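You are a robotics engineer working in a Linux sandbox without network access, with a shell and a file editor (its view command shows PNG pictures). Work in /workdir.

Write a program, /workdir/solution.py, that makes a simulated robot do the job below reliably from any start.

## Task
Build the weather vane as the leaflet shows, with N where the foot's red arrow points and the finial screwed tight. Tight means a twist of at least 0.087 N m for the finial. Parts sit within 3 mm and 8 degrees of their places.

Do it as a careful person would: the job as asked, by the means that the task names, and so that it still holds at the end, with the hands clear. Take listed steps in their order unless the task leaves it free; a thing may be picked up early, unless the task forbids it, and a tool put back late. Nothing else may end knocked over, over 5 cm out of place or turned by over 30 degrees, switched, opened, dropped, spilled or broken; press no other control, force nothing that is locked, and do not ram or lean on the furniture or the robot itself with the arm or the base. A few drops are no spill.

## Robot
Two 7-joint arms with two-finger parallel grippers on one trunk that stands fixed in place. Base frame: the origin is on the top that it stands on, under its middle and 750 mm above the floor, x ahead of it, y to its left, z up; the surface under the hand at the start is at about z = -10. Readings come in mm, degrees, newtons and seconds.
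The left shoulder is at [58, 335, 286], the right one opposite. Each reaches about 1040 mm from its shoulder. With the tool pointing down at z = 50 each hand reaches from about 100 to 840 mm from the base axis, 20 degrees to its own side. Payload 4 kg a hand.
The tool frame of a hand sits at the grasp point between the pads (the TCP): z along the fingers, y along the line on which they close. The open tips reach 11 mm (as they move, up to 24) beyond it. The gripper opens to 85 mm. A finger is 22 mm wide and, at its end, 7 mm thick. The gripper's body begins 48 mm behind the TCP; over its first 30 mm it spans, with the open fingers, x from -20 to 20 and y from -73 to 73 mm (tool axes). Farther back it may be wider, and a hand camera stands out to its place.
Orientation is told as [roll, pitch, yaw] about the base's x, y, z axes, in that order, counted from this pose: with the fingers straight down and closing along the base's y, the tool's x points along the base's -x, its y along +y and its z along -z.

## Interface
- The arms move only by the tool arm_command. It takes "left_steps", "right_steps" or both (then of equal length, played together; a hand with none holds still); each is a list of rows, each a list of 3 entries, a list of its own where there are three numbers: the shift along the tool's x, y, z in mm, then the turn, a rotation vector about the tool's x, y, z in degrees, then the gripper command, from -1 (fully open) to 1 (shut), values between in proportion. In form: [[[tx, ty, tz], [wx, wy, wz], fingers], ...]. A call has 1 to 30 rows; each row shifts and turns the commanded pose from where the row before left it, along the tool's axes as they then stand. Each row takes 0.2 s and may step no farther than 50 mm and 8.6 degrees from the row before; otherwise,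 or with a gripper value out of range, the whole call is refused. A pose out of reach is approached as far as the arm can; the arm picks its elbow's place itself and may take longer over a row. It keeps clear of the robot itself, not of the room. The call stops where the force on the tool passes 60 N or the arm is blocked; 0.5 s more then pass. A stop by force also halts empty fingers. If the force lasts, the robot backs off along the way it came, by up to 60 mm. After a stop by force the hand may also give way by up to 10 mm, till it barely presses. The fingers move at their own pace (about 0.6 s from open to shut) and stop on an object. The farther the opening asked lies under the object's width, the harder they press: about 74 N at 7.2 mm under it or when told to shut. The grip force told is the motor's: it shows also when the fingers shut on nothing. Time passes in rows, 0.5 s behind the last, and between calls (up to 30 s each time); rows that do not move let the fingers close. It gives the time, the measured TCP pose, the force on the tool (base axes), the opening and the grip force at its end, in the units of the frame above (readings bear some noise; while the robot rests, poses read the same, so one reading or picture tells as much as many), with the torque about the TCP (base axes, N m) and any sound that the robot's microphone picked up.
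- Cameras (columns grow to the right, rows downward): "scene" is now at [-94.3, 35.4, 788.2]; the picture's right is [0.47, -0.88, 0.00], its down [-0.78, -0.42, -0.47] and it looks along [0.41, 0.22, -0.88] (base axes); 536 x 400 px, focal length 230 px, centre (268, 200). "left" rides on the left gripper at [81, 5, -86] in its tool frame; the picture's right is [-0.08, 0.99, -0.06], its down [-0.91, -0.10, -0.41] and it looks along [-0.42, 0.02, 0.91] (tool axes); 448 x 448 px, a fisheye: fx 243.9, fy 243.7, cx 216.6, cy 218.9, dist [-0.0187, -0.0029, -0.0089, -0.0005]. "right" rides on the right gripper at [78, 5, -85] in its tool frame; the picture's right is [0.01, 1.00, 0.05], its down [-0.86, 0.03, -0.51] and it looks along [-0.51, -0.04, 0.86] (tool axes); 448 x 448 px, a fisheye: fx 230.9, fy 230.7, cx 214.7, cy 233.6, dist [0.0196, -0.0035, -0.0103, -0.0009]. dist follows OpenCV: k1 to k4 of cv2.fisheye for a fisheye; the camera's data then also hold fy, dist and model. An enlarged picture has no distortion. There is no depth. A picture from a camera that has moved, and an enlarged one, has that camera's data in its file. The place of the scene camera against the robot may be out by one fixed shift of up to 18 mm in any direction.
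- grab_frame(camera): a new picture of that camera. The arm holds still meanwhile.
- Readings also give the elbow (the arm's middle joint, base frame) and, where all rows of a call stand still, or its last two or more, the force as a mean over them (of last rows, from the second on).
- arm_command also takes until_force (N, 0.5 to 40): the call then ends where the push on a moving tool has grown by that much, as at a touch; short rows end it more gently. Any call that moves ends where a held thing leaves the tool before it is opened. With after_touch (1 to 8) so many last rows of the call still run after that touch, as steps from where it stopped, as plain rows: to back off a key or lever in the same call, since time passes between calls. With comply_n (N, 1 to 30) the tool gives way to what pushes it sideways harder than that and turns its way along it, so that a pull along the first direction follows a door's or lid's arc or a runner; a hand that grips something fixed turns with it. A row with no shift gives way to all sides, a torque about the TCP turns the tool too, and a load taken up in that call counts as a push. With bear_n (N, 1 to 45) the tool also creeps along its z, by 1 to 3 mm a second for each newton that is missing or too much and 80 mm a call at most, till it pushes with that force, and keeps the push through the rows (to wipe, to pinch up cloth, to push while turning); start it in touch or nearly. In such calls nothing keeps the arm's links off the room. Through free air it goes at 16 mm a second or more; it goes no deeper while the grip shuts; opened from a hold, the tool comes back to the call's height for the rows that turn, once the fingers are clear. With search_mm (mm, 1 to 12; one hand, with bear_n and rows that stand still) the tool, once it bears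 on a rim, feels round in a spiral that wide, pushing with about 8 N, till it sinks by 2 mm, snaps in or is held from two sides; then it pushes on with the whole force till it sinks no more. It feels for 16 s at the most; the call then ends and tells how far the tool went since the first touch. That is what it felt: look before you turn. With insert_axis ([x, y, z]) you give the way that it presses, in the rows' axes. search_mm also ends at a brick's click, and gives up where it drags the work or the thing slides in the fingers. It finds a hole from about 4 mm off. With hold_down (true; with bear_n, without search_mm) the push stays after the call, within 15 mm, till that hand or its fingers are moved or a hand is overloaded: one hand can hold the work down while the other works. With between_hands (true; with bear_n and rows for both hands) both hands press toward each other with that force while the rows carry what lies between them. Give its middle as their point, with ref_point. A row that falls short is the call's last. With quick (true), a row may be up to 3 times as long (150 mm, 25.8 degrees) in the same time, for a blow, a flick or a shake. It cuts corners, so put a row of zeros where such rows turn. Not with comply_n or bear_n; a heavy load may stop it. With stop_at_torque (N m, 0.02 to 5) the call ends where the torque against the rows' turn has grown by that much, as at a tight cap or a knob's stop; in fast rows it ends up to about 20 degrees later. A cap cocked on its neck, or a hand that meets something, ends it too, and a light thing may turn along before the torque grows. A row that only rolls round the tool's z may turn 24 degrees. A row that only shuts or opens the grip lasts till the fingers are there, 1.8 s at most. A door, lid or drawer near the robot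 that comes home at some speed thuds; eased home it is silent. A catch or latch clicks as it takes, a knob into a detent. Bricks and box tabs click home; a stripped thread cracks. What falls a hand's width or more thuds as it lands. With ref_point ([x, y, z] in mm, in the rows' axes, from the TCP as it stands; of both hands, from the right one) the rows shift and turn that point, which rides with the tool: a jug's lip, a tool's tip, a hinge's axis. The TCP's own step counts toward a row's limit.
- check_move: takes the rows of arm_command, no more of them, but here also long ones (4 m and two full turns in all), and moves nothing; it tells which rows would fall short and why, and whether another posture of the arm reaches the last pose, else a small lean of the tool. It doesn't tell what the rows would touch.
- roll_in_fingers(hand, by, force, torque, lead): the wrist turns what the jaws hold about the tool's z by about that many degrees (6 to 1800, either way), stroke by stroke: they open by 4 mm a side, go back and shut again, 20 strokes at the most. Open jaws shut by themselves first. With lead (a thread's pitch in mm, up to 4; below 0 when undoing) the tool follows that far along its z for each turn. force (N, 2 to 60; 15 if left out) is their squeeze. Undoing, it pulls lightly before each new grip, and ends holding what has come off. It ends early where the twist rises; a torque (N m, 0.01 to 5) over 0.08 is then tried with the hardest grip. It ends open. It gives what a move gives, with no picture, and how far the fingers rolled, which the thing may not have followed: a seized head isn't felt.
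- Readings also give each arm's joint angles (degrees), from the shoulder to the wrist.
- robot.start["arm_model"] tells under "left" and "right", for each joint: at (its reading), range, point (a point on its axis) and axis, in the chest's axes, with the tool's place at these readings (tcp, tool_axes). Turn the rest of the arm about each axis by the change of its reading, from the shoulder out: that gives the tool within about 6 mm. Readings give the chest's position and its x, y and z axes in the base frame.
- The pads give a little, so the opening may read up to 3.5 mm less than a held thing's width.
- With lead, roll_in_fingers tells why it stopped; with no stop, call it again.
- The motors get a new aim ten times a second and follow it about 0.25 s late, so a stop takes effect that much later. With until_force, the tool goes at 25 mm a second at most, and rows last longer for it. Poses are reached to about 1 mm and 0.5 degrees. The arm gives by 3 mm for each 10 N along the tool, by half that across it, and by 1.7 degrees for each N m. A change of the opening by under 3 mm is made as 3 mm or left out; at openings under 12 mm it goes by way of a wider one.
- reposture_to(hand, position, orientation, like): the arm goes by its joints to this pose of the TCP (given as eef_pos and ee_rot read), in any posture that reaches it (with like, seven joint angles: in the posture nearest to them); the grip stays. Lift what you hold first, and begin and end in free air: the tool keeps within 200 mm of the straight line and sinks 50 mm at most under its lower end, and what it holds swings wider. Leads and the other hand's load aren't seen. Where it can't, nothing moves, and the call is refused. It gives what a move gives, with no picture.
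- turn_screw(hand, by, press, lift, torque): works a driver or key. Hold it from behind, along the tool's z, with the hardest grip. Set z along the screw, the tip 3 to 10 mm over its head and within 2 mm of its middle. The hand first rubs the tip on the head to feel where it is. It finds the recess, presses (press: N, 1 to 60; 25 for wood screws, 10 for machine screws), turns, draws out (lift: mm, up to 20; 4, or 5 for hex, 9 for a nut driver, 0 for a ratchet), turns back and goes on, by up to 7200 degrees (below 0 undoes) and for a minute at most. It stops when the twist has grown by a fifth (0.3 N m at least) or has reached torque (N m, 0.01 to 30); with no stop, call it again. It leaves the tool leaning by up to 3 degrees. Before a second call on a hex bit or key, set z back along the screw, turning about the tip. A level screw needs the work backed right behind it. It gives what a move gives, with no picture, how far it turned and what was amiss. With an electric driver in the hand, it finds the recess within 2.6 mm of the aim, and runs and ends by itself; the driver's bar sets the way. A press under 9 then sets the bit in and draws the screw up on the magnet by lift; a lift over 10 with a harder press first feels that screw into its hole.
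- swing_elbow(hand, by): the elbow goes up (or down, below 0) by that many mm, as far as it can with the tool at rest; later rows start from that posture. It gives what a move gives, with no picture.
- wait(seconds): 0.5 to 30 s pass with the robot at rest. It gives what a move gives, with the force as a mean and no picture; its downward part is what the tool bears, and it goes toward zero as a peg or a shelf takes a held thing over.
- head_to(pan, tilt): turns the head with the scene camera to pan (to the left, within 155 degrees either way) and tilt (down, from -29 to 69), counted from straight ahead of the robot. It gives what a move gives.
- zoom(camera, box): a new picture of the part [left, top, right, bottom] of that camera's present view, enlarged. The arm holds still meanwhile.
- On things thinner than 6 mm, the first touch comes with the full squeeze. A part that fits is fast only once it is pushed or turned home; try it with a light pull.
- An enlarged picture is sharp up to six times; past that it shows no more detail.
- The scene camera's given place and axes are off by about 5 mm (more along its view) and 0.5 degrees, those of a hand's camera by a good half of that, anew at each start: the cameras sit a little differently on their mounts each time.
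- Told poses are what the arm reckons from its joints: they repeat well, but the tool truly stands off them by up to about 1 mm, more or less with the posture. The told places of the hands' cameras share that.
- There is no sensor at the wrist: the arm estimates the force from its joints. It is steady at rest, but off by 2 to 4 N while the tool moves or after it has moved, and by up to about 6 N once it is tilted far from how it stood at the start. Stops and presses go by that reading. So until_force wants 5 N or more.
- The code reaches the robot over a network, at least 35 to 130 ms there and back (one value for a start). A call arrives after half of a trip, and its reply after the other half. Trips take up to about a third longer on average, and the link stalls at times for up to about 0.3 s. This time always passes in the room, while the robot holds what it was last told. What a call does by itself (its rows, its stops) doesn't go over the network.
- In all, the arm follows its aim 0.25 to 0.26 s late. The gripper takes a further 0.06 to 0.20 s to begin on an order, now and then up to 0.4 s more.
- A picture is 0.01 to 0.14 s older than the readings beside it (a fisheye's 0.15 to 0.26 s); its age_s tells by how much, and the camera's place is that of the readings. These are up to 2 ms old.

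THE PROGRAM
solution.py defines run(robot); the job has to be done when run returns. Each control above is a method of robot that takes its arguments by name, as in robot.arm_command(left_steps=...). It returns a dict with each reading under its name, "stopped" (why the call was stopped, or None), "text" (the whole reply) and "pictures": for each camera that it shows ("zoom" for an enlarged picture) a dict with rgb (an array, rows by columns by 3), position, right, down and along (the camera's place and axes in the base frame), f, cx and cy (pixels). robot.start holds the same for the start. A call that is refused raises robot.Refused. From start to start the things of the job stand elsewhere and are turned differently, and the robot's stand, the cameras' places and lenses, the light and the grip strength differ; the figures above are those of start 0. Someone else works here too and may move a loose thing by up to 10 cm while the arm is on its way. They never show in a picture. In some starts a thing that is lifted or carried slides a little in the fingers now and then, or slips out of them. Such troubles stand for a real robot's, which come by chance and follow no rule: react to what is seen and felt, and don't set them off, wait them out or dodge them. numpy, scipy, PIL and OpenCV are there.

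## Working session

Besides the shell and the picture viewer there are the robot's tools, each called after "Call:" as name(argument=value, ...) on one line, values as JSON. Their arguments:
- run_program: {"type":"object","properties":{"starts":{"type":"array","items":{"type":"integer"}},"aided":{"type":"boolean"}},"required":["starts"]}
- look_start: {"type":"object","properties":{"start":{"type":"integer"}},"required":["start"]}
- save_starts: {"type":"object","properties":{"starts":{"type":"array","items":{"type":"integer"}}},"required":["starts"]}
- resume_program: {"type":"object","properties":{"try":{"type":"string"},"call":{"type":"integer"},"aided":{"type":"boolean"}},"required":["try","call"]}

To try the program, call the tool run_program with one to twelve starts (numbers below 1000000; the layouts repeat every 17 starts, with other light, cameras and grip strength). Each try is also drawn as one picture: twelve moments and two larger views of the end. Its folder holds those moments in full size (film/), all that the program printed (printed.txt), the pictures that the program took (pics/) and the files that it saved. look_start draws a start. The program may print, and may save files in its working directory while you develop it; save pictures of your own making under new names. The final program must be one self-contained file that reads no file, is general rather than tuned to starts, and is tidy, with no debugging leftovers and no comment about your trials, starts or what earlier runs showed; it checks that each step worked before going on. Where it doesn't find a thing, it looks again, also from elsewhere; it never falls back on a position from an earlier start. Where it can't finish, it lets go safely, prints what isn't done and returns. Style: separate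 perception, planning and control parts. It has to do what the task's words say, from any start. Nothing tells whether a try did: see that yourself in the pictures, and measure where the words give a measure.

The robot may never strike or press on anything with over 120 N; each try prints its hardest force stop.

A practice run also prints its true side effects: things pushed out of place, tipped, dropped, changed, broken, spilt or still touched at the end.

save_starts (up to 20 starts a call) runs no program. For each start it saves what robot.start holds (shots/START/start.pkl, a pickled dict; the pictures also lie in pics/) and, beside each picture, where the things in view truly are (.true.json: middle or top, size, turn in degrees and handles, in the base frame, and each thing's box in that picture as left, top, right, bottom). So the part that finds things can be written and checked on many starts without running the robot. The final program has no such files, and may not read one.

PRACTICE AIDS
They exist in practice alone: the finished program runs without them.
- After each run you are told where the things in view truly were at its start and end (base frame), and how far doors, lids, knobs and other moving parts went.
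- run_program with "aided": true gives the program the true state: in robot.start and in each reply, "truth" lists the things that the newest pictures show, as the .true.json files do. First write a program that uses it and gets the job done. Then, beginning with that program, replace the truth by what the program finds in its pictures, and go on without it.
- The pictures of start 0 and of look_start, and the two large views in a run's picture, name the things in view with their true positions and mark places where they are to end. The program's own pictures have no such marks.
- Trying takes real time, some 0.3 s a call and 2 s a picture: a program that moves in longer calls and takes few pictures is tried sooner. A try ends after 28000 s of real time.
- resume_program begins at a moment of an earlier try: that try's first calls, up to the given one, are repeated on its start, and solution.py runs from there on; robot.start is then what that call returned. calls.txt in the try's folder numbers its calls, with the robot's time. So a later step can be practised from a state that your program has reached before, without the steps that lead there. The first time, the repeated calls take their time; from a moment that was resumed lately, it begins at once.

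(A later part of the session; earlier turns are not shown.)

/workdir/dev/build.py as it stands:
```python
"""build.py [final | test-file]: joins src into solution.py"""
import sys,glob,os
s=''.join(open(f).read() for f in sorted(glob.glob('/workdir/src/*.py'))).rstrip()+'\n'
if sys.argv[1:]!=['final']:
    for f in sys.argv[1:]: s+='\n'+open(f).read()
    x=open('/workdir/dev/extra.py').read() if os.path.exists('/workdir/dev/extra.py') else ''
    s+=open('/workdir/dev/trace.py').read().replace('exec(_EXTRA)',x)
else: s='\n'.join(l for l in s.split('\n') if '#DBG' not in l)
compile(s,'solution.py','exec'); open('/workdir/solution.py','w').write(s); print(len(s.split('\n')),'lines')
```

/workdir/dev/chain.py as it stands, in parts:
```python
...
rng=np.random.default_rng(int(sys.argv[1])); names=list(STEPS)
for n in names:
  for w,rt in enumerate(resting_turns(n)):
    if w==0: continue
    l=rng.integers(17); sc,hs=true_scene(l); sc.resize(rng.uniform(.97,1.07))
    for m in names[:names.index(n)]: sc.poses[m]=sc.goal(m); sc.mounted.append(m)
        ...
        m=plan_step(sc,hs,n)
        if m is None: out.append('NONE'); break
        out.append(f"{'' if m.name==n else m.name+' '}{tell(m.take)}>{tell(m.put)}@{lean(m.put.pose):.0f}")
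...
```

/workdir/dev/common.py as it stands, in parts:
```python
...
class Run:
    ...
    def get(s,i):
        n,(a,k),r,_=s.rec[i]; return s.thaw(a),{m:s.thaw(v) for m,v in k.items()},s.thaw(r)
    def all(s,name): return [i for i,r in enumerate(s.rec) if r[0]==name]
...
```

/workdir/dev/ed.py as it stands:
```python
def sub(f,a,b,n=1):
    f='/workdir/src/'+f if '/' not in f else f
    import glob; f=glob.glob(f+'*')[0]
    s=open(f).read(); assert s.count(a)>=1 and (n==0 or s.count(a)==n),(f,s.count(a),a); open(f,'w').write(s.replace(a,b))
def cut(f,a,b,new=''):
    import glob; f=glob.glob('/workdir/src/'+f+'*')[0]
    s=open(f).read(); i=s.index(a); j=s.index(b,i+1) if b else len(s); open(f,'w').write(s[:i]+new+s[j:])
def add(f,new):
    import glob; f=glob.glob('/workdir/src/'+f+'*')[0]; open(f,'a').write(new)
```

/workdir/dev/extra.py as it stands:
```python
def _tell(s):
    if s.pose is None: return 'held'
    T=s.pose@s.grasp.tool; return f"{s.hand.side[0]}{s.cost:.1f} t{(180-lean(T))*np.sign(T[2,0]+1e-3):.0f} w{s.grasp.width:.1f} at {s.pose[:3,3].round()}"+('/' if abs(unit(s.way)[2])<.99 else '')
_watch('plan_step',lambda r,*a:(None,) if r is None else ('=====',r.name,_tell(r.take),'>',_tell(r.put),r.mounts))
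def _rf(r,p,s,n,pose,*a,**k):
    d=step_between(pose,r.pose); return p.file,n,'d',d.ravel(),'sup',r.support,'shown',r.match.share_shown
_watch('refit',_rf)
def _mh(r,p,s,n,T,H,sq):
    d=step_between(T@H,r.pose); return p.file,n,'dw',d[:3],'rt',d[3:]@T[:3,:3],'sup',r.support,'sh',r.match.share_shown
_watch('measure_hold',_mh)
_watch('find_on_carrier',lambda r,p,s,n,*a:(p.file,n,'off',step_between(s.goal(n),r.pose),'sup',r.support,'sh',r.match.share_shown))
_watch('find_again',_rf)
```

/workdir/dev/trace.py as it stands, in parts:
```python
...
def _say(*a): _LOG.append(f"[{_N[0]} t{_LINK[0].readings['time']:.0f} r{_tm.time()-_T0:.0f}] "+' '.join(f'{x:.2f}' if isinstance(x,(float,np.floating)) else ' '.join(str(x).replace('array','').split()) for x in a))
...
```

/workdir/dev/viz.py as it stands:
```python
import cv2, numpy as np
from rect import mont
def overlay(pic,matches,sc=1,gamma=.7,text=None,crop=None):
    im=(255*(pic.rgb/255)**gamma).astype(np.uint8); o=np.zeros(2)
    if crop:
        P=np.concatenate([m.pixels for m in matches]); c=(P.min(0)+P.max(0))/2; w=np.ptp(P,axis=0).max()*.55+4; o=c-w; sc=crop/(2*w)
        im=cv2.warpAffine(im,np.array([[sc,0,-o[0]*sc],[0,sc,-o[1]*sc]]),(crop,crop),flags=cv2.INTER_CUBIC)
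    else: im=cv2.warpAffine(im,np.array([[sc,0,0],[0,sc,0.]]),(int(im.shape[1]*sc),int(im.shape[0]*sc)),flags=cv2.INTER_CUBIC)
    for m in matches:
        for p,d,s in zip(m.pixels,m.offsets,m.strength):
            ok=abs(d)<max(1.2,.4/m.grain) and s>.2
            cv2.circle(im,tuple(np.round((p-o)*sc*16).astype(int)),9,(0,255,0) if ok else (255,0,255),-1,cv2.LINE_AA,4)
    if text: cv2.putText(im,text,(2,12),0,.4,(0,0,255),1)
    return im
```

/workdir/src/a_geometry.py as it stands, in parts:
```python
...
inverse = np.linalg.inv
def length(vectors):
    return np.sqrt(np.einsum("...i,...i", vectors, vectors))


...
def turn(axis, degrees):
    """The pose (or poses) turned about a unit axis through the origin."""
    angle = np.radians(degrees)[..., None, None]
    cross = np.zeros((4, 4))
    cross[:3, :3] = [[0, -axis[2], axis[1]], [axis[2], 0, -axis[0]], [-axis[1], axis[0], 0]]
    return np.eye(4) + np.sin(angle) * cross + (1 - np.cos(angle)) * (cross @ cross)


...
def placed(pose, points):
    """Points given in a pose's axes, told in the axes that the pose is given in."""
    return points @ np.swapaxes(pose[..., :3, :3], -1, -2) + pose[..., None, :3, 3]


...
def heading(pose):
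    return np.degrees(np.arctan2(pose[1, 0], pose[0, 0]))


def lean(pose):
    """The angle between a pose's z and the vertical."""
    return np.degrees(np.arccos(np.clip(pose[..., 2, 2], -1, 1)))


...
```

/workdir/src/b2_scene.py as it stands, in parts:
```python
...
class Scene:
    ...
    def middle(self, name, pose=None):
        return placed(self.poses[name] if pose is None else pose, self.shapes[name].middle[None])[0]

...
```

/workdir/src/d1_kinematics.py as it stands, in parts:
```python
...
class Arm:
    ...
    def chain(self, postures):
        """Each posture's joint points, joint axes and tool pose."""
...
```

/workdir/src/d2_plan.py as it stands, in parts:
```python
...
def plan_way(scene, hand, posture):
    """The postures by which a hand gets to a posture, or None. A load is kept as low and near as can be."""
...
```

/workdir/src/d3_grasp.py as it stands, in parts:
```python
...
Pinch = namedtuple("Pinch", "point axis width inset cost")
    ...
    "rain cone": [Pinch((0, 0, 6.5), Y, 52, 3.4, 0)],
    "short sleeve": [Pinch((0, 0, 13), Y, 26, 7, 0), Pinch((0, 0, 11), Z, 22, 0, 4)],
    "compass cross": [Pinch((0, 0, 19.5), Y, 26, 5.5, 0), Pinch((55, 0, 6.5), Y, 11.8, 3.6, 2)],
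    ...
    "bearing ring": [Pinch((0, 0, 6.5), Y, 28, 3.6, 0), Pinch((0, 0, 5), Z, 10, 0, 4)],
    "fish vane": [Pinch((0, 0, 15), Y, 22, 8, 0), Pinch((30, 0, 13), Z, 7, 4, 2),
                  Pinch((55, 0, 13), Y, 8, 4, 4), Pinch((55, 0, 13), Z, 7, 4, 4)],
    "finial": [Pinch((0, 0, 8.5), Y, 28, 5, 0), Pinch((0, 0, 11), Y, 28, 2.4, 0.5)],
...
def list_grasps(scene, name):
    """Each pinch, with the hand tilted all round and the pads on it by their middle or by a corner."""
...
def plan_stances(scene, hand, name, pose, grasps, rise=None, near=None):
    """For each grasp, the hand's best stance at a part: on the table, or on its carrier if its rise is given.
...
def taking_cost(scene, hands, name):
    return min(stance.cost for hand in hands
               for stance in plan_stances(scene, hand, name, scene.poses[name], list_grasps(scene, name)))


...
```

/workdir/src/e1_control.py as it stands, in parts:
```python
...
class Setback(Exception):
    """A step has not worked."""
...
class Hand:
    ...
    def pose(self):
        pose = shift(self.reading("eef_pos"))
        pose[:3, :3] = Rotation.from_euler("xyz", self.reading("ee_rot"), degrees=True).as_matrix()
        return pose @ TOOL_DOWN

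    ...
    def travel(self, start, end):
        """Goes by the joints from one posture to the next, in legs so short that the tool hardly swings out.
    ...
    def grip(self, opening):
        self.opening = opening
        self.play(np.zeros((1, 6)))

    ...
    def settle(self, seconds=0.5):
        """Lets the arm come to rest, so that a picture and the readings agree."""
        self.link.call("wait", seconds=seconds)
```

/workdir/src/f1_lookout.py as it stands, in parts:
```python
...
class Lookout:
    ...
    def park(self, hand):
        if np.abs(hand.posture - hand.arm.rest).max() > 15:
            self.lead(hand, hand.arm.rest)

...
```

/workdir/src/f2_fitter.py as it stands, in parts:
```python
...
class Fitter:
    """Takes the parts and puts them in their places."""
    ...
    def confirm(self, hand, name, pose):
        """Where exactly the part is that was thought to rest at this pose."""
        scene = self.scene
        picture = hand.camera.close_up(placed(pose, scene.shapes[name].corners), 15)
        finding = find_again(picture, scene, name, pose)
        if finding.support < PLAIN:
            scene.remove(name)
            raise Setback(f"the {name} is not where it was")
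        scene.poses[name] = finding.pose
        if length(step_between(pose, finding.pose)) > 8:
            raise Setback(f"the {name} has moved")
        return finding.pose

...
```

```bash
cd /workdir && dev/sb 032 10; cat /tmp/chain1.txt | cut -c1-170; W=150 dev/lg 032_start163 "calibrate" | grep -E "identify" | grep -E "\[ ?1[2-6][0-9]\.[0-9]? +(2[89]|3[0-2])[0-9]"
```

```text
== 032_start124 4
== 032_start127 6
[195] the compass cross is not where it was
[350] STOP reposture_to [210. 225. 180.] at [93.0, 184.1, 158.4] the held thing left the tool
[350] the right arm has been stopped on its way
== 032_start129 6
[402] the bearing ring is not where it was
[508] the finial has moved
== 032_start138 30
[319] the part has left the hand
== 032_start142 8
[245] the part has left the hand
== 032_start150 2
== 032_start153 2
== 032_start157 0
== 032_start161 8
[597] the finial has moved
== 032_start163 0
[143] it is out of sight or out of reach
[183] the short sleeve could not be mounted: it is out of sight or out of reach
== 032_start166 8
[167] the part has left the hand
[418] the bearing ring is not where it was
== 032_start168 4
[547] it is out of sight or out of reach
[631] the finial is not where it was
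rain cone 1 L 8 29s l5.2 t63>l6.5 t-54@63 | r2.2 t54>r1.7 t54@0
rain cone 2 L 8 1s l4.4 t-27>l2.4 t63@0
short sleeve 1 L 14 1s l2.6 t-18>l2.2 t72@0
compass cross 1 L 9 21s r6.0 t-27*>r4.8 t90*@63 | l2.1 t54>l1.8 t54@0
S 1 L 8 29s l5.6 t-36*>l4.1 t63*@0 | r3.9 t27*>r2.9 t27*@0
S 2 L 8 4s r5.2 t-17*>r4.9 t81*@0
S 3 L 7 31s r3.5 t-28>r1.8 t63@0 | r5.8 t-27*>r4.4 t-27*@0
S 4 L 13 50s r0.9 t-1>r0.4 t-1@91 | r2.6 t-19>r1.9 t72@0 | r2.4 t0>r0.5 t0@0
S 5 L 5 158s r10.8 t-54*>r6.8 t63*@63 | r4.0 t-28>r1.6 t63@0 | l1.3 t0>l0.5 t0@0
N 1 L 14 4s l4.6 t-17*>l4.2 t81*@0
N 2 L 8 42s r3.1 t-10*>r2.4 t-10*@98 | r4.3 t-17*>r4.2 t81*@0
N 3 L 1 53s r2.0 t-18>r2.1 t72@0 | l0.6 t0>l0.3 t0@0
N 4 L 7 94s r2.7 t-18>r2.0 t72@0 | r2.6 t0>r0.4 t0@0
N 5 L 3 138s l3.3 t0*>l2.3 t0*@180 | l4.4 t63>l4.3 t-54@63 | l2.7 t-18>l2.1 t72@0 | l0.8 t0>l0.4 t0@0
W 1 L 7 105s long sleeve l9.0 t72/*>l4.4 t72*@0 | NONE
W 2 L 15 9s r13.8 t53/*>r5.1 t-45*@0
W 3 L 9 2s l2.0 t-12>l1.9 t72@0
W 4 L 6 23s l10.3 t-15/*>l4.8 t-15*@84 | l1.8 t-3>l2.5 t81@0
W 5 L 5 31s r5.0 t63>r4.4 t-54@63 | r3.4 t-21>r2.0 t63@0
E 1 L 10 27s l10.8 t-8*>l2.8 t-8*@98 | r5.6 t62*>r4.4 t-36*@0
E 2 L 2 20s l4.1 t-8*>l13.2 t90*@0
E 3 L 11 70s l6.1 t-17*>l4.9 t-17*@91 | r2.6 t-19>r1.8 t72@0 | l1.1 t0>l0.3 t0@0
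E 4 L 9 91s l2.1 t17>l0.6 t17@91 | r2.1 t-19>r1.8 t72@0 | l1.5 t18>l0.8 t18@0
E 5 L 6 105s r12.0 t72*>r6.7 t-45*@63 | r2.7 t-19>r1.9 t72@0 | l1.0 t0>l0.3 t0@0
copper ball 1 L 12 2s r2.3 t54>r2.5 t-36@0
copper ball 2 L 10 11s r6.8 t9>r0.6 t9@72 | l1.3 t36>l2.2 t-36@0
copper ball 3 L 15 1s r3.8 t10>r3.0 t-45@0
copper ball 4 L 13 1s l1.9 t-14>l1.4 t27@0
long sleeve 1 L 16 6s r3.7 t-18*>r2.8 t72*@0
bearing ring 1 L 3 3s l2.4 t-9>l2.3 t81@0
fish vane 1 L 3 16s NONE
fish vane 2 L 8 23s NONE
finial 1 L 3 7s r3.3 t36*>r1.5 t36*@0 | l0.7 t0>l0.4 t0@0
[110] identify#55 p42 [141. 330.8 -9.4] short sleeve [144. 303. -9.4] yaw 0.00 lean 0.00 sup 0.87 sh 1.00
[149] identify#76 p54 [141.2 326.8 -9.4] short sleeve [143.3 301.5 -9.4] yaw 0.00 lean 0.00 sup 0.80 sh 1.00
[155] identify#83 p58 [142.8 324. -9.4] short sleeve [143.4 301.6 -9.4] yaw 0.00 lean 0.00 sup 0.76 sh 1.00
[158] identify#89 p61 [121.8 336. -9.4] short sleeve [130.8 317.4 -9.4] yaw 0.00 lean 0.00 sup 0.25 sh 1.00
[162] identify#93 p63 [135. 304.5 -9.4] short sleeve [141.3 302. -9.4] yaw 0.00 lean 0.00 sup 0.72 sh 1.00
[166] identify#96 p65 [140.7 330.9 -9.4] short sleeve [143.3 301.1 -9.4] yaw 0.00 lean 0.00 sup 0.77 sh 1.00
[168] identify#100 p67 [122.7 332.4 -9.4] short sleeve [154.4 301.1 3.3] yaw -2.72 lean 90.04 sup 0.38 sh 1.00
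[179] identify#118 p76 [134.9 304. -9.4] short sleeve [141.4 302.1 -9.4] yaw 0.00 lean 0.00 sup 0.72 sh 1.00
[183] identify#121 p78 [141.5 330. -9.4] short sleeve [143.5 301. -9.4] yaw 0.00 lean 0.00 sup 0.80 sh 1.00
```

```bash
cd /workdir && grep -h "calibrate\|===== short\|locate_leaf" runs/032_start163/log.txt runs/032_start129/log.txt | cut -c1-330; cat > /tmp/a.py <<'EOF'
exec(open('/workdir/dev/common.py').read())
for d in ('032_start163','032_start129'):
    r=Run('/workdir/runs/'+d); i=[i for i in r.all('plan_step') if r.rec[i][1][0][2]=='short sleeve'][0]; a,k,m=r.get(i); scene,hands,name=a
    G=list_grasps(scene,name); print(d,len(G),name in scene.poses)
    def show(pose,rise=None):
        S=[s for h in hands for s in plan_stances(scene,h,name,pose,G,rise)]
        return ' '.join(f"{s.hand.side[0]}{j%len(G)}/w{s.grasp.width:.0f}/{180-lean(s.pose@s.grasp.tool):.0f}:{s.cost:.0f}" for j,s in enumerate(S) if np.isfinite(s.cost))
    if name in scene.poses: print(show(scene.poses[name])[:300])
EOF
python3 /tmp/a.py;  W=150 dev/lg 032_start163 "find_on_carrier" | head -30
```

```text
[9 t20 r15] locate_leaflet#0 1.4s [594.1 16.6 -5. ] -48.93 429.84
[79 t148 r115] calibrate#20 3.6s [ 315. -200.2 -9.4] -57.50 0.9763 {'left': [1.58, 2.19, 0.53, 0.19, 0.25, -0.09], 'right': [0.41, -1.04, -2.4, 0.11, 0.15, -0.06]} [0.85, 0.77, 0.88, 0.94, 0.95, 0.94, 0.93, 0.95, 0.84, 0.69, 0.92, 0.94, 0.21, 0.6, 0.89, 0.73, 0.84] offs [0.6 0.2 0.1 0.2 0.1 0.2 0.2 0.2 0.2 0.2 0. 0.3 0.1 0.1 0.2
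[79 t148 r120] locate_leaflet#21 4.8s [578.7 18.8 -9.4] -48.93 424.47
[9 t19 r15] locate_leaflet#0 1.5s [584.8 12.8 -5. ] -48.51 428.05
[79 t147 r120] calibrate#20 7.9s [ 313.2 -200.5 -6.8] -57.62 0.9715 {'left': [0.51, 0.87, -3.23, 0.06, -0.27, -0.22], 'right': [-1.7, -1.65, -1.79, -0.24, 0.04, 0.12]} [0.85, 0.92, 0.78, 0.86, 0.88, 0.93, 0.93, 0.88, 0.91, 0.74, 0.82, 0.89, 0.89, 0.67, 0.78, 0.94, 0.93, 0.92] offs [0.3 0.2 0. 0.1 0.3 0.3 0.2 0.1 0.1 0.3 0.2 0.1 
[79 t147 r126] locate_leaflet#21 6.0s [572.9 22.5 -6.8] -48.51 425.66
[141 t249 r276] plan_step#70 4.2s ===== short sleeve r4.2 t54 w25.3 at [143. 301. -7.] > r1.5 t54 w25.3 at [ 313. -201. 20.] True
[154 t276 r299] plan_step#74 0.2s ===== short sleeve held > r2.6 t54 w25.3 at [ 313. -201. 20.] True
032_start163 240 True
l45/w25/45:4 l48/w25/36:4 l74/w25/36:4 l77/w25/45:3 l80/w25/54:3 l83/w25/63:4 r45/w25/45:3 r48/w25/36:2 r51/w25/27:2 r52/w25/27:2 r54/w25/18:2 r55/w25/18:1 r56/w25/18:1 r59/w25/9:9 r70/w25/27:10 r74/w25/36:1 r77/w25/45:2 r80/w25/54:3 r83/w25/63:3
032_start129 240 True
l45/w25/45:4 l48/w25/36:4 l74/w25/36:4 l77/w25/45:3 l80/w25/54:4 l83/w25/63:4 r45/w25/45:3 r48/w25/36:2 r51/w25/27:2 r52/w25/27:2 r54/w25/18:2 r55/w25/18:1 r56/w25/18:1 r59/w25/9:10 r71/w25/27:11 r74/w25/36:2 r77/w25/45:1 r80/w25/54:3 r83/w25/63:3
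[143] find_on_carrier#71 p51 rain cone off [-0.7 -0.2 3.2 -0.1 0.2 0. ] sup 0.91 sh 0.83
[143] plan_step#72 None
[143] SETBACK it is out of sight or out of reach
[148] identify#74 p53 [ 70.7 467.8 -9.4] short sleeve [ 45.3 464.5 3.3] yaw -143.89 lean 90.00 sup 0.18 sh 1.00
[149] identify#76 p54 [141.2 326.8 -9.4] short sleeve [143.3 301.5 -9.4] yaw 0.00 lean 0.00 sup 0.80 sh 1.00
[149] plan_step#77 None
[149] SETBACK it is out of sight or out of reach
[153] identify#79 p56 [ 67.8 466.5 -9.4] short sleeve [ 41. 467.2 3.3] yaw 25.03 lean 89.99 sup 0.28 sh 1.00
[154] identify#81 p57 [289.8 -60. -9.4] short sleeve [252.9 -70.5 3.3] yaw 10.69 lean 89.98 sup 0.44 sh 0.81
[155] identify#83 p58 [142.8 324. -9.4] short sleeve [143.4 301.6 -9.4] yaw 0.00 lean 0.00 sup 0.76 sh 1.00
[156] identify#85 p59 [265.8 45. -9.4] short sleeve [238.8 65.1 3.3] yaw -175.98 lean 90.06 sup 0.30 sh 0.90
[157] identify#87 p60 [55.8 4.5 -9.4] short sleeve [ 39.7 -11.6 -9.4] yaw 0.00 lean 0.00 sup 0.25 sh 1.00
[158] identify#89 p61 [121.8 336. -9.4] short sleeve [130.8 317.4 -9.4] yaw 0.00 lean 0.00 sup 0.25 sh 1.00
[159] identify#91 p62 [-23.7 187.5 -9.4] long sleeve [-34.6 184.8 -9.4] yaw 0.00 lean 0.00 sup 0.93 sh 1.00
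[162] identify#93 p63 [135. 304.5 -9.4] short sleeve [141.3 302. -9.4] yaw 0.00 lean 0.00 sup 0.72 sh 1.00
[162] plan_step#94 None
[162] SETBACK it is out of sight or out of reach
[166] identify#96 p65 [140.7 330.9 -9.4] short sleeve [143.3 301.1 -9.4] yaw 0.00 lean 0.00 sup 0.77 sh 1.00
[167] identify#98 p66 [112.2 491.4 -9.4] short sleeve [114.8 511.8 3.3] yaw -151.99 lean 89.99 sup 0.23 sh 1.00
[168] identify#100 p67 [122.7 332.4 -9.4] short sleeve [154.4 301.1 3.3] yaw -2.72 lean 90.04 sup 0.38 sh 1.00
[169] identify#102 p68 [329.7 171.9 -9.4] None
[170] identify#104 p69 [65.7 71.4 -9.4] None
[171] identify#106 p70 [-337.8 212.4 -9.4] short sleeve [-321.3 183.4 3.3] yaw -64.92 lean 90.01 sup 0.28 sh 1.00
[172] identify#108 p71 [-111.3 -200.1 -9.4] None
[173] identify#110 p72 [-33.3 48.9 -9.4] long sleeve [-31.1 38.9 -0.6] yaw -25.83 lean 90.00 sup 0.37 sh 1.00
[174] identify#112 p73 [ 37.2 147.9 -9.4] copper ball [ 16. 143.4 -9.4] yaw 0.00 lean 0.00 sup 0.78 sh 1.00
[175] identify#114 p74 [-216.3 -20.1 -9.4] short sleeve [-173.9 -46.4 3.3] yaw 131.24 lean 89.99 sup 0.43 sh 1.00
[176] identify#116 p75 [-21.3 186.9 -9.4] long sleeve [-34.7 183.7 -9.4] yaw 0.00 lean 0.00 sup 0.91 sh 1.00
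[179] identify#118 p76 [134.9 304. -9.4] short sleeve [141.4 302.1 -9.4] yaw 0.00 lean 0.00 sup 0.72 sh 1.00
[179] plan_step#119 None
```

```bash
cd /workdir && cat > /tmp/e.py <<'EOF'
exec(open('/workdir/dev/ed.py').read())
sub('d3','''"short sleeve": [Pinch((0, 0, 13), Y, 26, 7, 0), Pinch''','''"short sleeve": [Pinch((0, 0, 13), Y, 26, 7, 0), Pinch((0, 0, 16), Y, 26, 5, 1), Pinch''')
sub('d3','''Pinch((30, 0, 13), Z, 7, 4, 2),
''','''Pinch((30, 0, 13), Z, 7, 4, 2), Pinch((0, 0, 23), X, 22, 2.5, 3),
''')
sub('f1','''                scene.poses[name] = finding.pose
                return is_there''','''                scene.poses[name] = goal @ turn(Z, heading(inverse(goal) @ finding.pose)) if is_there else finding.pose
                return is_there''')
sub('/workdir/dev/chain.py',"    if w==0: continue\n","    if w==0 or (len(sys.argv)>2 and f'{n[:4]}{w}' not in sys.argv[2].split(',')): continue\n")
sub('/workdir/dev/chain.py',"for n in names:\n","for n in names*int(os.environ.get('R',1)):\n")
sub('/workdir/dev/chain.py',"if m is None: out.append('NONE'); break","if m is None: out.append(f'NONE take {taking_cost(sc,hs,n):.0f} at {sc.middle(n).round()} foot {placed(inverse(sc.poses[\"foot\"]),sc.middle(n)[None])[0].round()}'); break")
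EOF
python3 /tmp/e.py; export OMP_NUM_THREADS=1; (R=6 timeout 500 python3 dev/chain.py 3 W1,W2 > /tmp/c2.txt &); R=4 timeout 400 python3 dev/chain.py 2 fish1,fish2; sleep 200; cat /tmp/c2.txt
```

```text
fish vane 1 L 14 2s l5.4 t-18*>l7.8 t72*@0
fish vane 2 L 4 1s l7.0 t-18*>l5.2 t72*@0
fish vane 1 L 4 1s l7.3 t63*>l5.7 t-27*@0
fish vane 2 L 2 11s l6.2 t54*>l5.1 t-36*@0 | r0.9 t9>r0.7 t9@0
fish vane 1 L 3 1s r7.2 t54*>r5.1 t-36*@0
fish vane 2 L 8 16s r6.0 t54*>r5.1 t-36*@0 | r1.2 t0>r0.6 t0@0
fish vane 1 L 7 2s l7.6 t54*>l5.5 t-36*@0
fish vane 2 L 10 1s l5.8 t63*>l4.9 t-27*@0
W 1 L 13 3s l7.4 t62*>l4.4 t-36*@0
W 2 L 1 40s l3.6 t18*>l2.7 t18*@98 | l5.6 t62*>l4.4 t-36*@0
W 1 L 12 22s r4.6 t-10*>r2.5 t-10*@98 | r5.7 t62*>r4.4 t-36*@0
W 2 L 16 21s r5.9 t36*>r2.8 t36*@98 | l6.3 t-36*>l4.2 t63*@0
W 1 L 4 7s r6.1 t53*>r5.0 t-45*@0
W 2 L 8 20s l11.0 t62*>l4.4 t-36*@0
W 1 L 4 19s r4.8 t-10*>r2.6 t-10*@98 | r5.5 t62*>r4.4 t-36*@0
W 2 L 12 1s r6.3 t-36*>r4.4 t63*@0
W 1 L 11 8s r6.7 t-36*>r5.3 t63*@0
W 2 L 6 1s r5.5 t-17*>r7.1 t81*@0
W 1 L 15 9s l9.6 t62*>l4.4 t-36*@0
W 2 L 16 1s l6.8 t53*>l5.0 t-45*@0
```

```bash
cd /workdir && ls dev; cat > dev/t_drop.py <<'EOF'
# test: let each part fall once on its way to the vane
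_DROPPED=set(); _mount=Fitter.mount
def _m(self,name,stance):
    hand=stance.hand; rng=np.random.default_rng(int(abs(hand.pose[:3,3].sum())*100))
    if name in _DROPPED: return _mount(self,name,stance)
    _DROPPED.add(name); self.lookout.park(hand.other)
    way=[hand.posture]+plan_way(self.scene,hand,stance.posture)
    for stop in way[1:-1]: hand.travel(hand.posture,stop)
    leg=np.linspace(way[-2],way[-1],60); P=hand.arm.chain(leg)[2][:,:2,3]; d=length(P-P[-1])
    i=np.argmax(d<rng.uniform(20,220))
    if i: hand.travel(hand.posture,leg[i])
    _say('=====DROP',name,hand.pose[:3,3],d[i]); hand.grip(min(hand.width+30,85)); hand.settle(2)
    raise Setback('dropped on purpose')
Fitter.mount=_m
EOF
python3 dev/build.py dev/t_drop.py
```

```text
build.py
bundle.py
bundle5.pkl
cal2.py
chain.py
common.py
drops.py
ed.py
explore.py
extra.py
feet.pkl
layouts.pkl
lg
lib0.py
mc.py
mh.py
mont.py
plan_all.py
rect.py
rej.py
rooms.pkl
sb
show.py
t_cone.py
t_only.py
t_self.py
t_survey.py
t_x.py
trace.py
views5.pkl
views5b.pkl
viz.py
2049 lines
```

Call:
run_program(starts=[171,173,175,176,177,179,181,182,184,186], aided=true)

```text
start 171: the program ran to its end; ended at 558 s after 435 calls; force stops 0; side effects: none; picture: runs/033_start171/film.png
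truly, at the start (base frame, mm): rain cone middle [234.0, 320.0, 6.0], turned 47.0 degrees; short sleeve middle [495.0, 223.0, 7.0], turned -38.0 degrees; compass cross middle [576.0, 352.0, 9.0], turned -114.0 degrees; copper ball middle [670.0, 672.0, 11.0], turned 164.0 degrees; long sleeve middle [450.0, 135.0, 16.0], turned -127.0 degrees; bearing ring middle [543.0, 611.0, 0.0], turned 10.0 degrees; fish vane middle [325.0, 85.0, 19.0], turned 158.0 degrees; north letter middle [225.0, 186.0, 25.0], turned 74.0 degrees; east letter middle [331.0, 358.0, 25.0], turned 50.0 degrees; south letter middle [145.0, 281.0, 25.0], turned -146.0 degrees; west letter middle [84.0, -178.0, 25.0], turned -148.0 degrees; finial middle [102.0, 179.0, 6.0], turned -131.0 degrees; leaflet middle [597.0, -18.0, 128.0], turned -139.0 degrees
truly, at the end (base frame, mm): rain cone middle [153.0, 287.0, 6.0], turned -58.0 degrees; short sleeve middle [495.0, 223.0, 7.0], turned -38.0 degrees; compass cross middle [576.0, 352.0, 9.0], turned -114.0 degrees; copper ball middle [670.0, 672.0, 11.0], turned 164.0 degrees; long sleeve middle [450.0, 135.0, 16.0], turned -127.0 degrees; bearing ring middle [543.0, 611.0, 0.0], turned 10.0 degrees; fish vane middle [325.0, 85.0, 19.0], turned 158.0 degrees; north letter middle [225.0, 186.0, 25.0], turned 74.0 degrees; east letter middle [331.0, 358.0, 25.0], turned 50.0 degrees; south letter middle [108.0, 300.0, 25.0], turned -128.0 degrees; west letter middle [84.0, -178.0, 25.0], turned -148.0 degrees; finial middle [102.0, 179.0, 6.0], turned -131.0 degrees
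Not mounted: rain cone, short sleeve, compass cross, S, N, W, E, copper ball, long sleeve, bearing ring, fish vane, finial (the rain cone could not be mounted: it is out of sight or out of reach).
setbacks 7 [432 t548 r713] SETBACK

start 173: the program ran to its end; ended at 859 s after 503 calls; force stops 0; side effects: none; picture: runs/033_start173/film.png
truly, at the start (base frame, mm): rain cone middle [743.0, 482.0, 4.0], turned -105.0 degrees; short sleeve middle [241.0, 139.0, 5.0], turned -160.0 degrees; compass cross middle [396.0, 430.0, 7.0], turned -15.0 degrees; copper ball middle [336.0, 688.0, 9.0], turned -167.0 degrees; long sleeve middle [-30.0, 75.0, 14.0], turned -99.0 degrees; bearing ring middle [295.0, 618.0, -1.0], turned -75.0 degrees; fish vane middle [151.0, 79.0, 17.0], turned -69.0 degrees; north letter middle [586.0, 607.0, 22.0], turned 151.0 degrees; east letter middle [52.0, -115.0, 22.0], turned -169.0 degrees; south letter middle [206.0, -103.0, 22.0], turned 123.0 degrees; west letter middle [347.0, 168.0, 22.0], turned -150.0 degrees; finial middle [66.0, 245.0, 4.0], turned 145.0 degrees; leaflet middle [624.0, 135.0, 130.0], turned -138.0 degrees
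truly, at the end (base frame, mm): rain cone middle [323.0, 265.0, 12.0], turned 7.0 degrees; short sleeve middle [324.0, 265.0, 33.0], turned -102.0 degrees; compass cross middle [308.0, 321.0, 15.0], turned -42.0 degrees; copper ball middle [336.0, 688.0, 9.0], turned -167.0 degrees; long sleeve middle [-30.0, 75.0, 14.0], turned -99.0 degrees; bearing ring middle [295.0, 618.0, -1.0], turned -75.0 degrees; fish vane middle [151.0, 79.0, 17.0], turned -69.0 degrees; north letter middle [586.0, 607.0, 22.0], turned 151.0 degrees; east letter middle [52.0, -115.0, 22.0], turned -169.0 degrees; south letter middle [206.0, -103.0, 22.0], turned 123.0 degrees; west letter middle [347.0, 168.0, 22.0], turned -150.0 degrees; finial middle [66.0, 245.0, 4.0], turned 145.0 degrees
Not mounted: compass cross, S, N, W, E, copper ball, long sleeve, bearing ring, fish vane, finial (the compass cross could not be mounted: the compass cross is not where it was).
setbacks 19 [498 t846 r960] SETBACK

start 175: the program ran to its end; ended at 1320 s after 775 calls; force stops 0; side effects: none; picture: runs/033_start175/film.png
truly, at the start (base frame, mm): rain cone middle [421.0, -93.0, 1.0], turned 51.0 degrees; short sleeve middle [216.0, 366.0, 2.0], turned -63.0 degrees; compass cross middle [285.0, 94.0, 4.0], turned 28.0 degrees; copper ball middle [91.0, -40.0, 6.0], turned 134.0 degrees; long sleeve middle [312.0, 284.0, 12.0], turned -77.0 degrees; bearing ring middle [92.0, 242.0, -4.0], turned -60.0 degrees; fish vane middle [501.0, -460.0, 15.0], turned 33.0 degrees; north letter middle [187.0, -358.0, 20.0], turned 144.0 degrees; east letter middle [282.0, -352.0, 20.0], turned -130.0 degrees; south letter middle [362.0, -630.0, 20.0], turned 9.0 degrees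; west letter middle [422.0, -258.0, 20.0], turned 133.0 degrees; finial middle [227.0, -463.0, 2.0], turned -135.0 degrees
truly, at the end (base frame, mm): rain cone middle [304.0, -168.0, 9.0], turned -118.0 degrees; short sleeve middle [306.0, -168.0, 32.0], turned 127.0 degrees; compass cross middle [305.0, -168.0, 58.0], turned -166.0 degrees; copper ball middle [91.0, -40.0, 6.0], turned 134.0 degrees; long sleeve middle [312.0, 284.0, 12.0], turned -77.0 degrees; bearing ring middle [92.0, 242.0, -4.0], turned -60.0 degrees; fish vane middle [501.0, -460.0, 15.0], turned 33.0 degrees; north letter middle [291.0, -231.0, 4.0], turned -161.0 degrees; east letter middle [282.0, -352.0, 20.0], turned -130.0 degrees; south letter middle [215.0, -189.0, 80.0], turned 14.0 degrees; west letter middle [422.0, -258.0, 20.0], turned 133.0 degrees; finial middle [227.0, -463.0, 2.0], turned -135.0 degrees
Not mounted: N, W, E, copper ball, long sleeve, bearing ring, fish vane, finial (the N could not be mounted: it is out of sight or out of reach).
setbacks 18 [773 t1313 r1589] SETBAC

start 176: the program ran to its end; ended at 1041 s after 665 calls; force stops 0; side effects: none; picture: runs/033_start176/film.png
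truly, at the start (base frame, mm): rain cone middle [356.0, 498.0, 1.0], turned 0.0 degrees; short sleeve middle [294.0, 85.0, 2.0], turned -87.0 degrees; compass cross middle [343.0, 219.0, 4.0], turned 53.0 degrees; copper ball middle [139.0, -3.0, 6.0], turned -158.0 degrees; long sleeve middle [528.0, 462.0, 12.0], turned 115.0 degrees; bearing ring middle [509.0, 396.0, -4.0], turned 123.0 degrees; fish vane middle [236.0, -375.0, 15.0], turned -95.0 degrees; north letter middle [114.0, -123.0, 20.0], turned -89.0 degrees; east letter middle [-4.0, -438.0, 20.0], turned -149.0 degrees; south letter middle [311.0, -101.0, 20.0], turned 53.0 degrees; west letter middle [227.0, -84.0, 20.0], turned -179.0 degrees; finial middle [135.0, -409.0, 2.0], turned 140.0 degrees; leaflet middle [614.0, -4.0, 125.0], turned -102.0 degrees
truly, at the end (base frame, mm): rain cone middle [261.0, -3.0, 9.0], turned 108.0 degrees; short sleeve middle [261.0, -4.0, 32.0], turned 4.0 degrees; compass cross middle [323.0, 15.0, 13.0], turned 60.0 degrees; copper ball middle [139.0, -3.0, 6.0], turned -158.0 degrees; long sleeve middle [528.0, 462.0, 12.0], turned 115.0 degrees; bearing ring middle [509.0, 396.0, -4.0], turned 123.0 degrees; fish vane middle [236.0, -375.0, 15.0], turned -95.0 degrees; north letter middle [114.0, -123.0, 20.0], turned -89.0 degrees; east letter middle [-4.0, -438.0, 20.0], turned -149.0 degrees; south letter middle [311.0, -101.0, 20.0], turned 53.0 degrees; west letter middle [424.0, 18.0, 20.0], turned 179.0 degrees; finial middle [135.0, -409.0, 2.0], turned 140.0 degrees
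Not mounted: compass cross, S, N, W, E, copper ball, long sleeve, bearing ring, fish vane, finial (the compass cross could not be mounted: it is out of sight or out of reach).
setbacks 18 [663 t1034 r1316] SETBAC

start 177: the program ran to its end; ended at 1441 s after 803 calls; force stops 0; side effects: none; picture: runs/033_start177/film.png
truly, at the start (base frame, mm): rain cone middle [326.0, 318.0, 5.0], turned 27.0 degrees; short sleeve middle [-17.0, 646.0, 6.0], turned 17.0 degrees; compass cross middle [240.0, 491.0, 8.0], turned 170.0 degrees; copper ball middle [23.0, 466.0, 10.0], turned 62.0 degrees; long sleeve middle [202.0, 367.0, 15.0], turned 114.0 degrees; bearing ring middle [187.0, 709.0, -1.0], turned 6.0 degrees; fish vane middle [430.0, 9.0, 18.0], turned 170.0 degrees; north letter middle [248.0, 45.0, 23.0], turned -161.0 degrees; east letter middle [65.0, -139.0, 23.0], turned 152.0 degrees; south letter middle [277.0, -279.0, 23.0], turned -122.0 degrees; west letter middle [292.0, 170.0, 23.0], turned 53.0 degrees; finial middle [225.0, 184.0, 5.0], turned 120.0 degrees; leaflet middle [545.0, 284.0, 132.0], turned -94.0 degrees
truly, at the end (base frame, mm): rain cone middle [203.0, 285.0, 13.0], turned 69.0 degrees; compass cross middle [203.0, 286.0, 59.0], turned -176.0 degrees; copper ball middle [434.0, 320.0, 13.0], turned 150.0 degrees; long sleeve middle [423.0, -134.0, 15.0], turned 115.0 degrees; bearing ring middle [187.0, 709.0, -1.0], turned 6.0 degrees; fish vane middle [430.0, 9.0, 18.0], turned 170.0 degrees; north letter middle [290.0, 293.0, 85.0], turned 4.0 degrees; east letter middle [210.0, 198.0, 85.0], turned -86.0 degrees; south letter middle [116.0, 279.0, 85.0], turned 4.0 degrees; west letter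 middle [196.0, 373.0, 85.0], turned 94.0 degrees; finial middle [483.0, -255.0, 5.0], turned 126.0 degrees
Not mounted: copper ball, long sleeve, bearing ring, fish vane, finial (the copper ball could not be mounted: it is out of sight or out of reach).
setbacks 21 [801 t1434 r1567] SETBAC

start 179: the program ran to its end; ended at 751 s after 522 calls; force stops 0; side effects: none; picture: runs/033_start179/film.png
truly, at the start (base frame, mm): rain cone middle [410.0, 513.0, 3.0], turned -172.0 degrees; short sleeve middle [-9.0, 240.0, 4.0], turned 147.0 degrees; compass cross middle [336.0, 218.0, 6.0], turned -19.0 degrees; copper ball middle [220.0, 605.0, 8.0], turned -46.0 degrees; long sleeve middle [106.0, 448.0, 13.0], turned -150.0 degrees; bearing ring middle [487.0, 357.0, -2.0], turned 161.0 degrees; fish vane middle [160.0, -16.0, 16.0], turned -142.0 degrees; north letter middle [-153.0, 90.0, 21.0], turned 7.0 degrees; east letter middle [20.0, -168.0, 21.0], turned 2.0 degrees; south letter middle [128.0, -141.0, 21.0], turned 113.0 degrees; west letter middle [310.0, 32.0, 21.0], turned 148.0 degrees; finial middle [-121.0, -158.0, 3.0], turned -162.0 degrees; leaflet middle [531.0, -4.0, 122.0], turned -112.0 degrees
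truly, at the end (base frame, mm): rain cone middle [244.0, 84.0, 9.0], turned -160.0 degrees; short sleeve middle [-9.0, 240.0, 4.0], turned 147.0 degrees; compass cross middle [336.0, 218.0, 6.0], turned -19.0 degrees; copper ball middle [220.0, 605.0, 8.0], turned -46.0 degrees; long sleeve middle [106.0, 448.0, 13.0], turned -150.0 degrees; bearing ring middle [487.0, 357.0, -2.0], turned 161.0 degrees; fish vane middle [160.0, -16.0, 16.0], turned -143.0 degrees; north letter middle [-153.0, 90.0, 21.0], turned 7.0 degrees; east letter middle [20.0, -168.0, 21.0], turned 2.0 degrees; south letter middle [128.0, -141.0, 21.0], turned 113.0 degrees; west letter middle [310.0, 32.0, 21.0], turned 148.0 degrees; finial middle [-121.0, -158.0, 3.0], turned -162.0 degrees
Not mounted: rain cone, short sleeve, compass cross, S, N, W, E, copper ball, long sleeve, bearing ring, fish vane, finial (the rain cone could not be mounted: the rain cone is not where it was).
setbacks 15 [520 t745 r1045] SETBACK

start 181: the program ran to its end; ended at 1081 s after 560 calls; force stops 0; side effects: none; picture: runs/033_start181/film.png
truly, at the start (base frame, mm): rain cone middle [208.0, 502.0, 9.0], turned 131.0 degrees; short sleeve middle [159.0, 178.0, 10.0], turned -58.0 degrees; compass cross middle [404.0, 201.0, 12.0], turned 101.0 degrees; copper ball middle [232.0, 222.0, 14.0], turned -174.0 degrees; long sleeve middle [137.0, 38.0, 19.0], turned -88.0 degrees; bearing ring middle [269.0, 362.0, 3.0], turned 114.0 degrees; fish vane middle [377.0, -198.0, 22.0], turned -161.0 degrees; north letter middle [303.0, 78.0, 28.0], turned 176.0 degrees; east letter middle [146.0, -163.0, 28.0], turned -27.0 degrees; south letter middle [382.0, -322.0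, 28.0], turned -136.0 degrees; west letter middle [410.0, -37.0, 28.0], turned 75.0 degrees; finial middle [163.0, -448.0, 9.0], turned -87.0 degrees
truly, at the end (base frame, mm): rain cone middle [294.0, -39.0, 17.0], turned 161.0 degrees; short sleeve middle [295.0, -38.0, 39.0], turned -167.0 degrees; compass cross middle [269.0, 25.0, 20.0], turned 144.0 degrees; copper ball middle [232.0, 222.0, 14.0], turned -174.0 degrees; long sleeve middle [137.0, 38.0, 19.0], turned -88.0 degrees; bearing ring middle [269.0, 362.0, 3.0], turned 114.0 degrees; fish vane middle [377.0, -198.0, 22.0], turned -161.0 degrees; north letter middle [455.0, -58.0, 28.0], turned 135.0 degrees; east letter middle [146.0, -163.0, 28.0], turned -27.0 degrees; south letter middle [382.0, -322.0, 28.0], turned -136.0 degrees; west letter middle [394.0, 223.0, 28.0], turned 90.0 degrees
Not mounted: compass cross, S, N, W, E, copper ball, long sleeve, bearing ring, fish vane, finial (the compass cross could not be mounted: the compass cross is not where it was).
setbacks 18 [558 t1072 r1328] SETBAC

start 182: the program ran to its end; ended at 1186 s after 875 calls; force stops 0; side effects: none; picture: runs/033_start182/film.png
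truly, at the start (base frame, mm): rain cone middle [225.0, 427.0, 1.0], turned 46.0 degrees; short sleeve middle [355.0, 402.0, 2.0], turned 170.0 degrees; compass cross middle [356.0, 220.0, 4.0], turned -107.0 degrees; copper ball middle [496.0, 418.0, 6.0], turned 165.0 degrees; long sleeve middle [125.0, 230.0, 11.0], turned 92.0 degrees; bearing ring middle [283.0, 424.0, -4.0], turned 20.0 degrees; fish vane middle [174.0, -202.0, 15.0], turned 7.0 degrees; north letter middle [108.0, -79.0, 20.0], turned -69.0 degrees; east letter middle [226.0, -309.0, 20.0], turned -9.0 degrees; south letter middle [374.0, -157.0, 20.0], turned 52.0 degrees; west letter middle [239.0, -440.0, 20.0], turned 17.0 degrees; finial middle [-15.0, -377.0, 1.0], turned 5.0 degrees; leaflet middle [524.0, -196.0, 114.0], turned -98.0 degrees
truly, at the end (base frame, mm): rain cone middle [278.0, -22.0, 9.0], turned 170.0 degrees; short sleeve middle [278.0, -23.0, 31.0], turned 51.0 degrees; compass cross middle [369.0, 23.0, 11.0], turned -91.0 degrees; copper ball middle [496.0, 418.0, 6.0], turned 165.0 degrees; long sleeve middle [78.0, 265.0, -1.0], turned 12.0 degrees; bearing ring middle [283.0, 424.0, -4.0], turned 20.0 degrees; fish vane middle [174.0, -202.0, 15.0], turned 7.0 degrees; north letter middle [108.0, -79.0, 20.0], turned -69.0 degrees; east letter middle [226.0, -309.0, 20.0], turned -9.0 degrees; south letter middle [374.0, -157.0, 20.0], turned 52.0 degrees; west letter middle [239.0, -440.0, 20.0], turned 17.0 degrees; finial middle [-15.0, -377.0, 1.0], turned 5.0 degrees
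Not mounted: compass cross, S, N, W, E, copper ball, long sleeve, bearing ring, fish vane, finial (the compass cross could not be mounted: the compass cross is not where it was).
setbacks 17 [873 t1179 r1439] SETBAC

start 184: the program ran to its end; ended at 580 s after 508 calls; force stops 0; side effects: none; picture: runs/033_start184/film.png
truly, at the start (base frame, mm): rain cone middle [143.0, 793.0, 1.0], turned -135.0 degrees; short sleeve middle [367.0, 657.0, 2.0], turned -95.0 degrees; compass cross middle [340.0, 489.0, 4.0], turned -113.0 degrees; copper ball middle [5.0, 510.0, 6.0], turned 92.0 degrees; long sleeve middle [152.0, 697.0, 11.0], turned -18.0 degrees; bearing ring middle [146.0, 377.0, -4.0], turned 53.0 degrees; fish vane middle [372.0, -212.0, 15.0], turned -117.0 degrees; north letter middle [211.0, -104.0, 20.0], turned 51.0 degrees; east letter middle [325.0, 212.0, 20.0], turned -116.0 degrees; south letter middle [307.0, 46.0, 20.0], turned 89.0 degrees; west letter middle [252.0, -223.0, 20.0], turned -157.0 degrees; finial middle [219.0, 90.0, 2.0], turned -84.0 degrees
truly, at the end (base frame, mm): rain cone middle [323.0, 319.0, 6.0], turned 165.0 degrees; short sleeve middle [367.0, 657.0, 2.0], turned -95.0 degrees; compass cross middle [340.0, 489.0, 4.0], turned -112.0 degrees; copper ball middle [5.0, 510.0, 6.0], turned 92.0 degrees; long sleeve middle [152.0, 697.0, 11.0], turned -18.0 degrees; bearing ring middle [146.0, 377.0, -4.0], turned 53.0 degrees; fish vane middle [372.0, -212.0, 15.0], turned -117.0 degrees; north letter middle [211.0, -104.0, 20.0], turned 51.0 degrees; east letter middle [325.0, 212.0, 20.0], turned -116.0 degrees; south letter middle [307.0, 46.0, 20.0], turned 89.0 degrees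; west letter middle [252.0, -223.0, 20.0], turned -157.0 degrees; finial middle [219.0, 90.0, 2.0], turned -84.0 degrees
Not mounted: rain cone, short sleeve, compass cross, S, N, W, E, copper ball, long sleeve, bearing ring, fish vane, finial (the rain cone could not be mounted: it is out of sight or out of reach).
setbacks 7 [506 t573 r887] SETBACK

start 186: the program ran to its end; ended at 562 s after 412 calls; force stops 0; side effects: none; picture: runs/033_start186/film.png
truly, at the start (base frame, mm): rain cone middle [136.0, 239.0, 7.0], turned 169.0 degrees; short sleeve middle [193.0, -31.0, 8.0], turned -128.0 degrees; compass cross middle [360.0, 32.0, 10.0], turned -91.0 degrees; copper ball middle [17.0, 219.0, 12.0], turned 111.0 degrees; long sleeve middle [78.0, -20.0, 17.0], turned -98.0 degrees; bearing ring middle [199.0, 245.0, 1.0], turned -143.0 degrees; fish vane middle [443.0, -293.0, 20.0], turned 74.0 degrees; north letter middle [261.0, -315.0, 25.0], turned 45.0 degrees; east letter middle [474.0, -539.0, 25.0], turned -119.0 degrees; south letter middle [389.0, -157.0, 25.0], turned 47.0 degrees; west letter middle [246.0, -397.0, 25.0], turned -166.0 degrees; finial middle [201.0, -353.0, 7.0], turned 19.0 degrees; leaflet middle [612.0, -112.0, 121.0], turned -75.0 degrees
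truly, at the end (base frame, mm): rain cone middle [478.0, -34.0, 8.0], turned -25.0 degrees; short sleeve middle [193.0, -31.0, 8.0], turned -128.0 degrees; compass cross middle [360.0, 32.0, 10.0], turned -91.0 degrees; copper ball middle [17.0, 219.0, 12.0], turned 111.0 degrees; long sleeve middle [78.0, -20.0, 17.0], turned -98.0 degrees; bearing ring middle [199.0, 245.0, 1.0], turned -143.0 degrees; fish vane middle [443.0, -293.0, 20.0], turned 74.0 degrees; north letter middle [261.0, -315.0, 25.0], turned 45.0 degrees; east letter middle [474.0, -539.0, 25.0], turned -119.0 degrees; south letter middle [389.0, -157.0, 25.0], turned 47.0 degrees; west letter middle [246.0, -397.0, 25.0], turned -166.0 degrees; finial middle [201.0, -353.0, 7.0], turned 19.0 degrees
Not mounted: rain cone, short sleeve, compass cross, S, N, W, E, copper ball, long sleeve, bearing ring, fish vane, finial (the rain cone could not be mounted: it is out of sight or out of reach).
setbacks 7 [410 t555 r811] SETBACK
```

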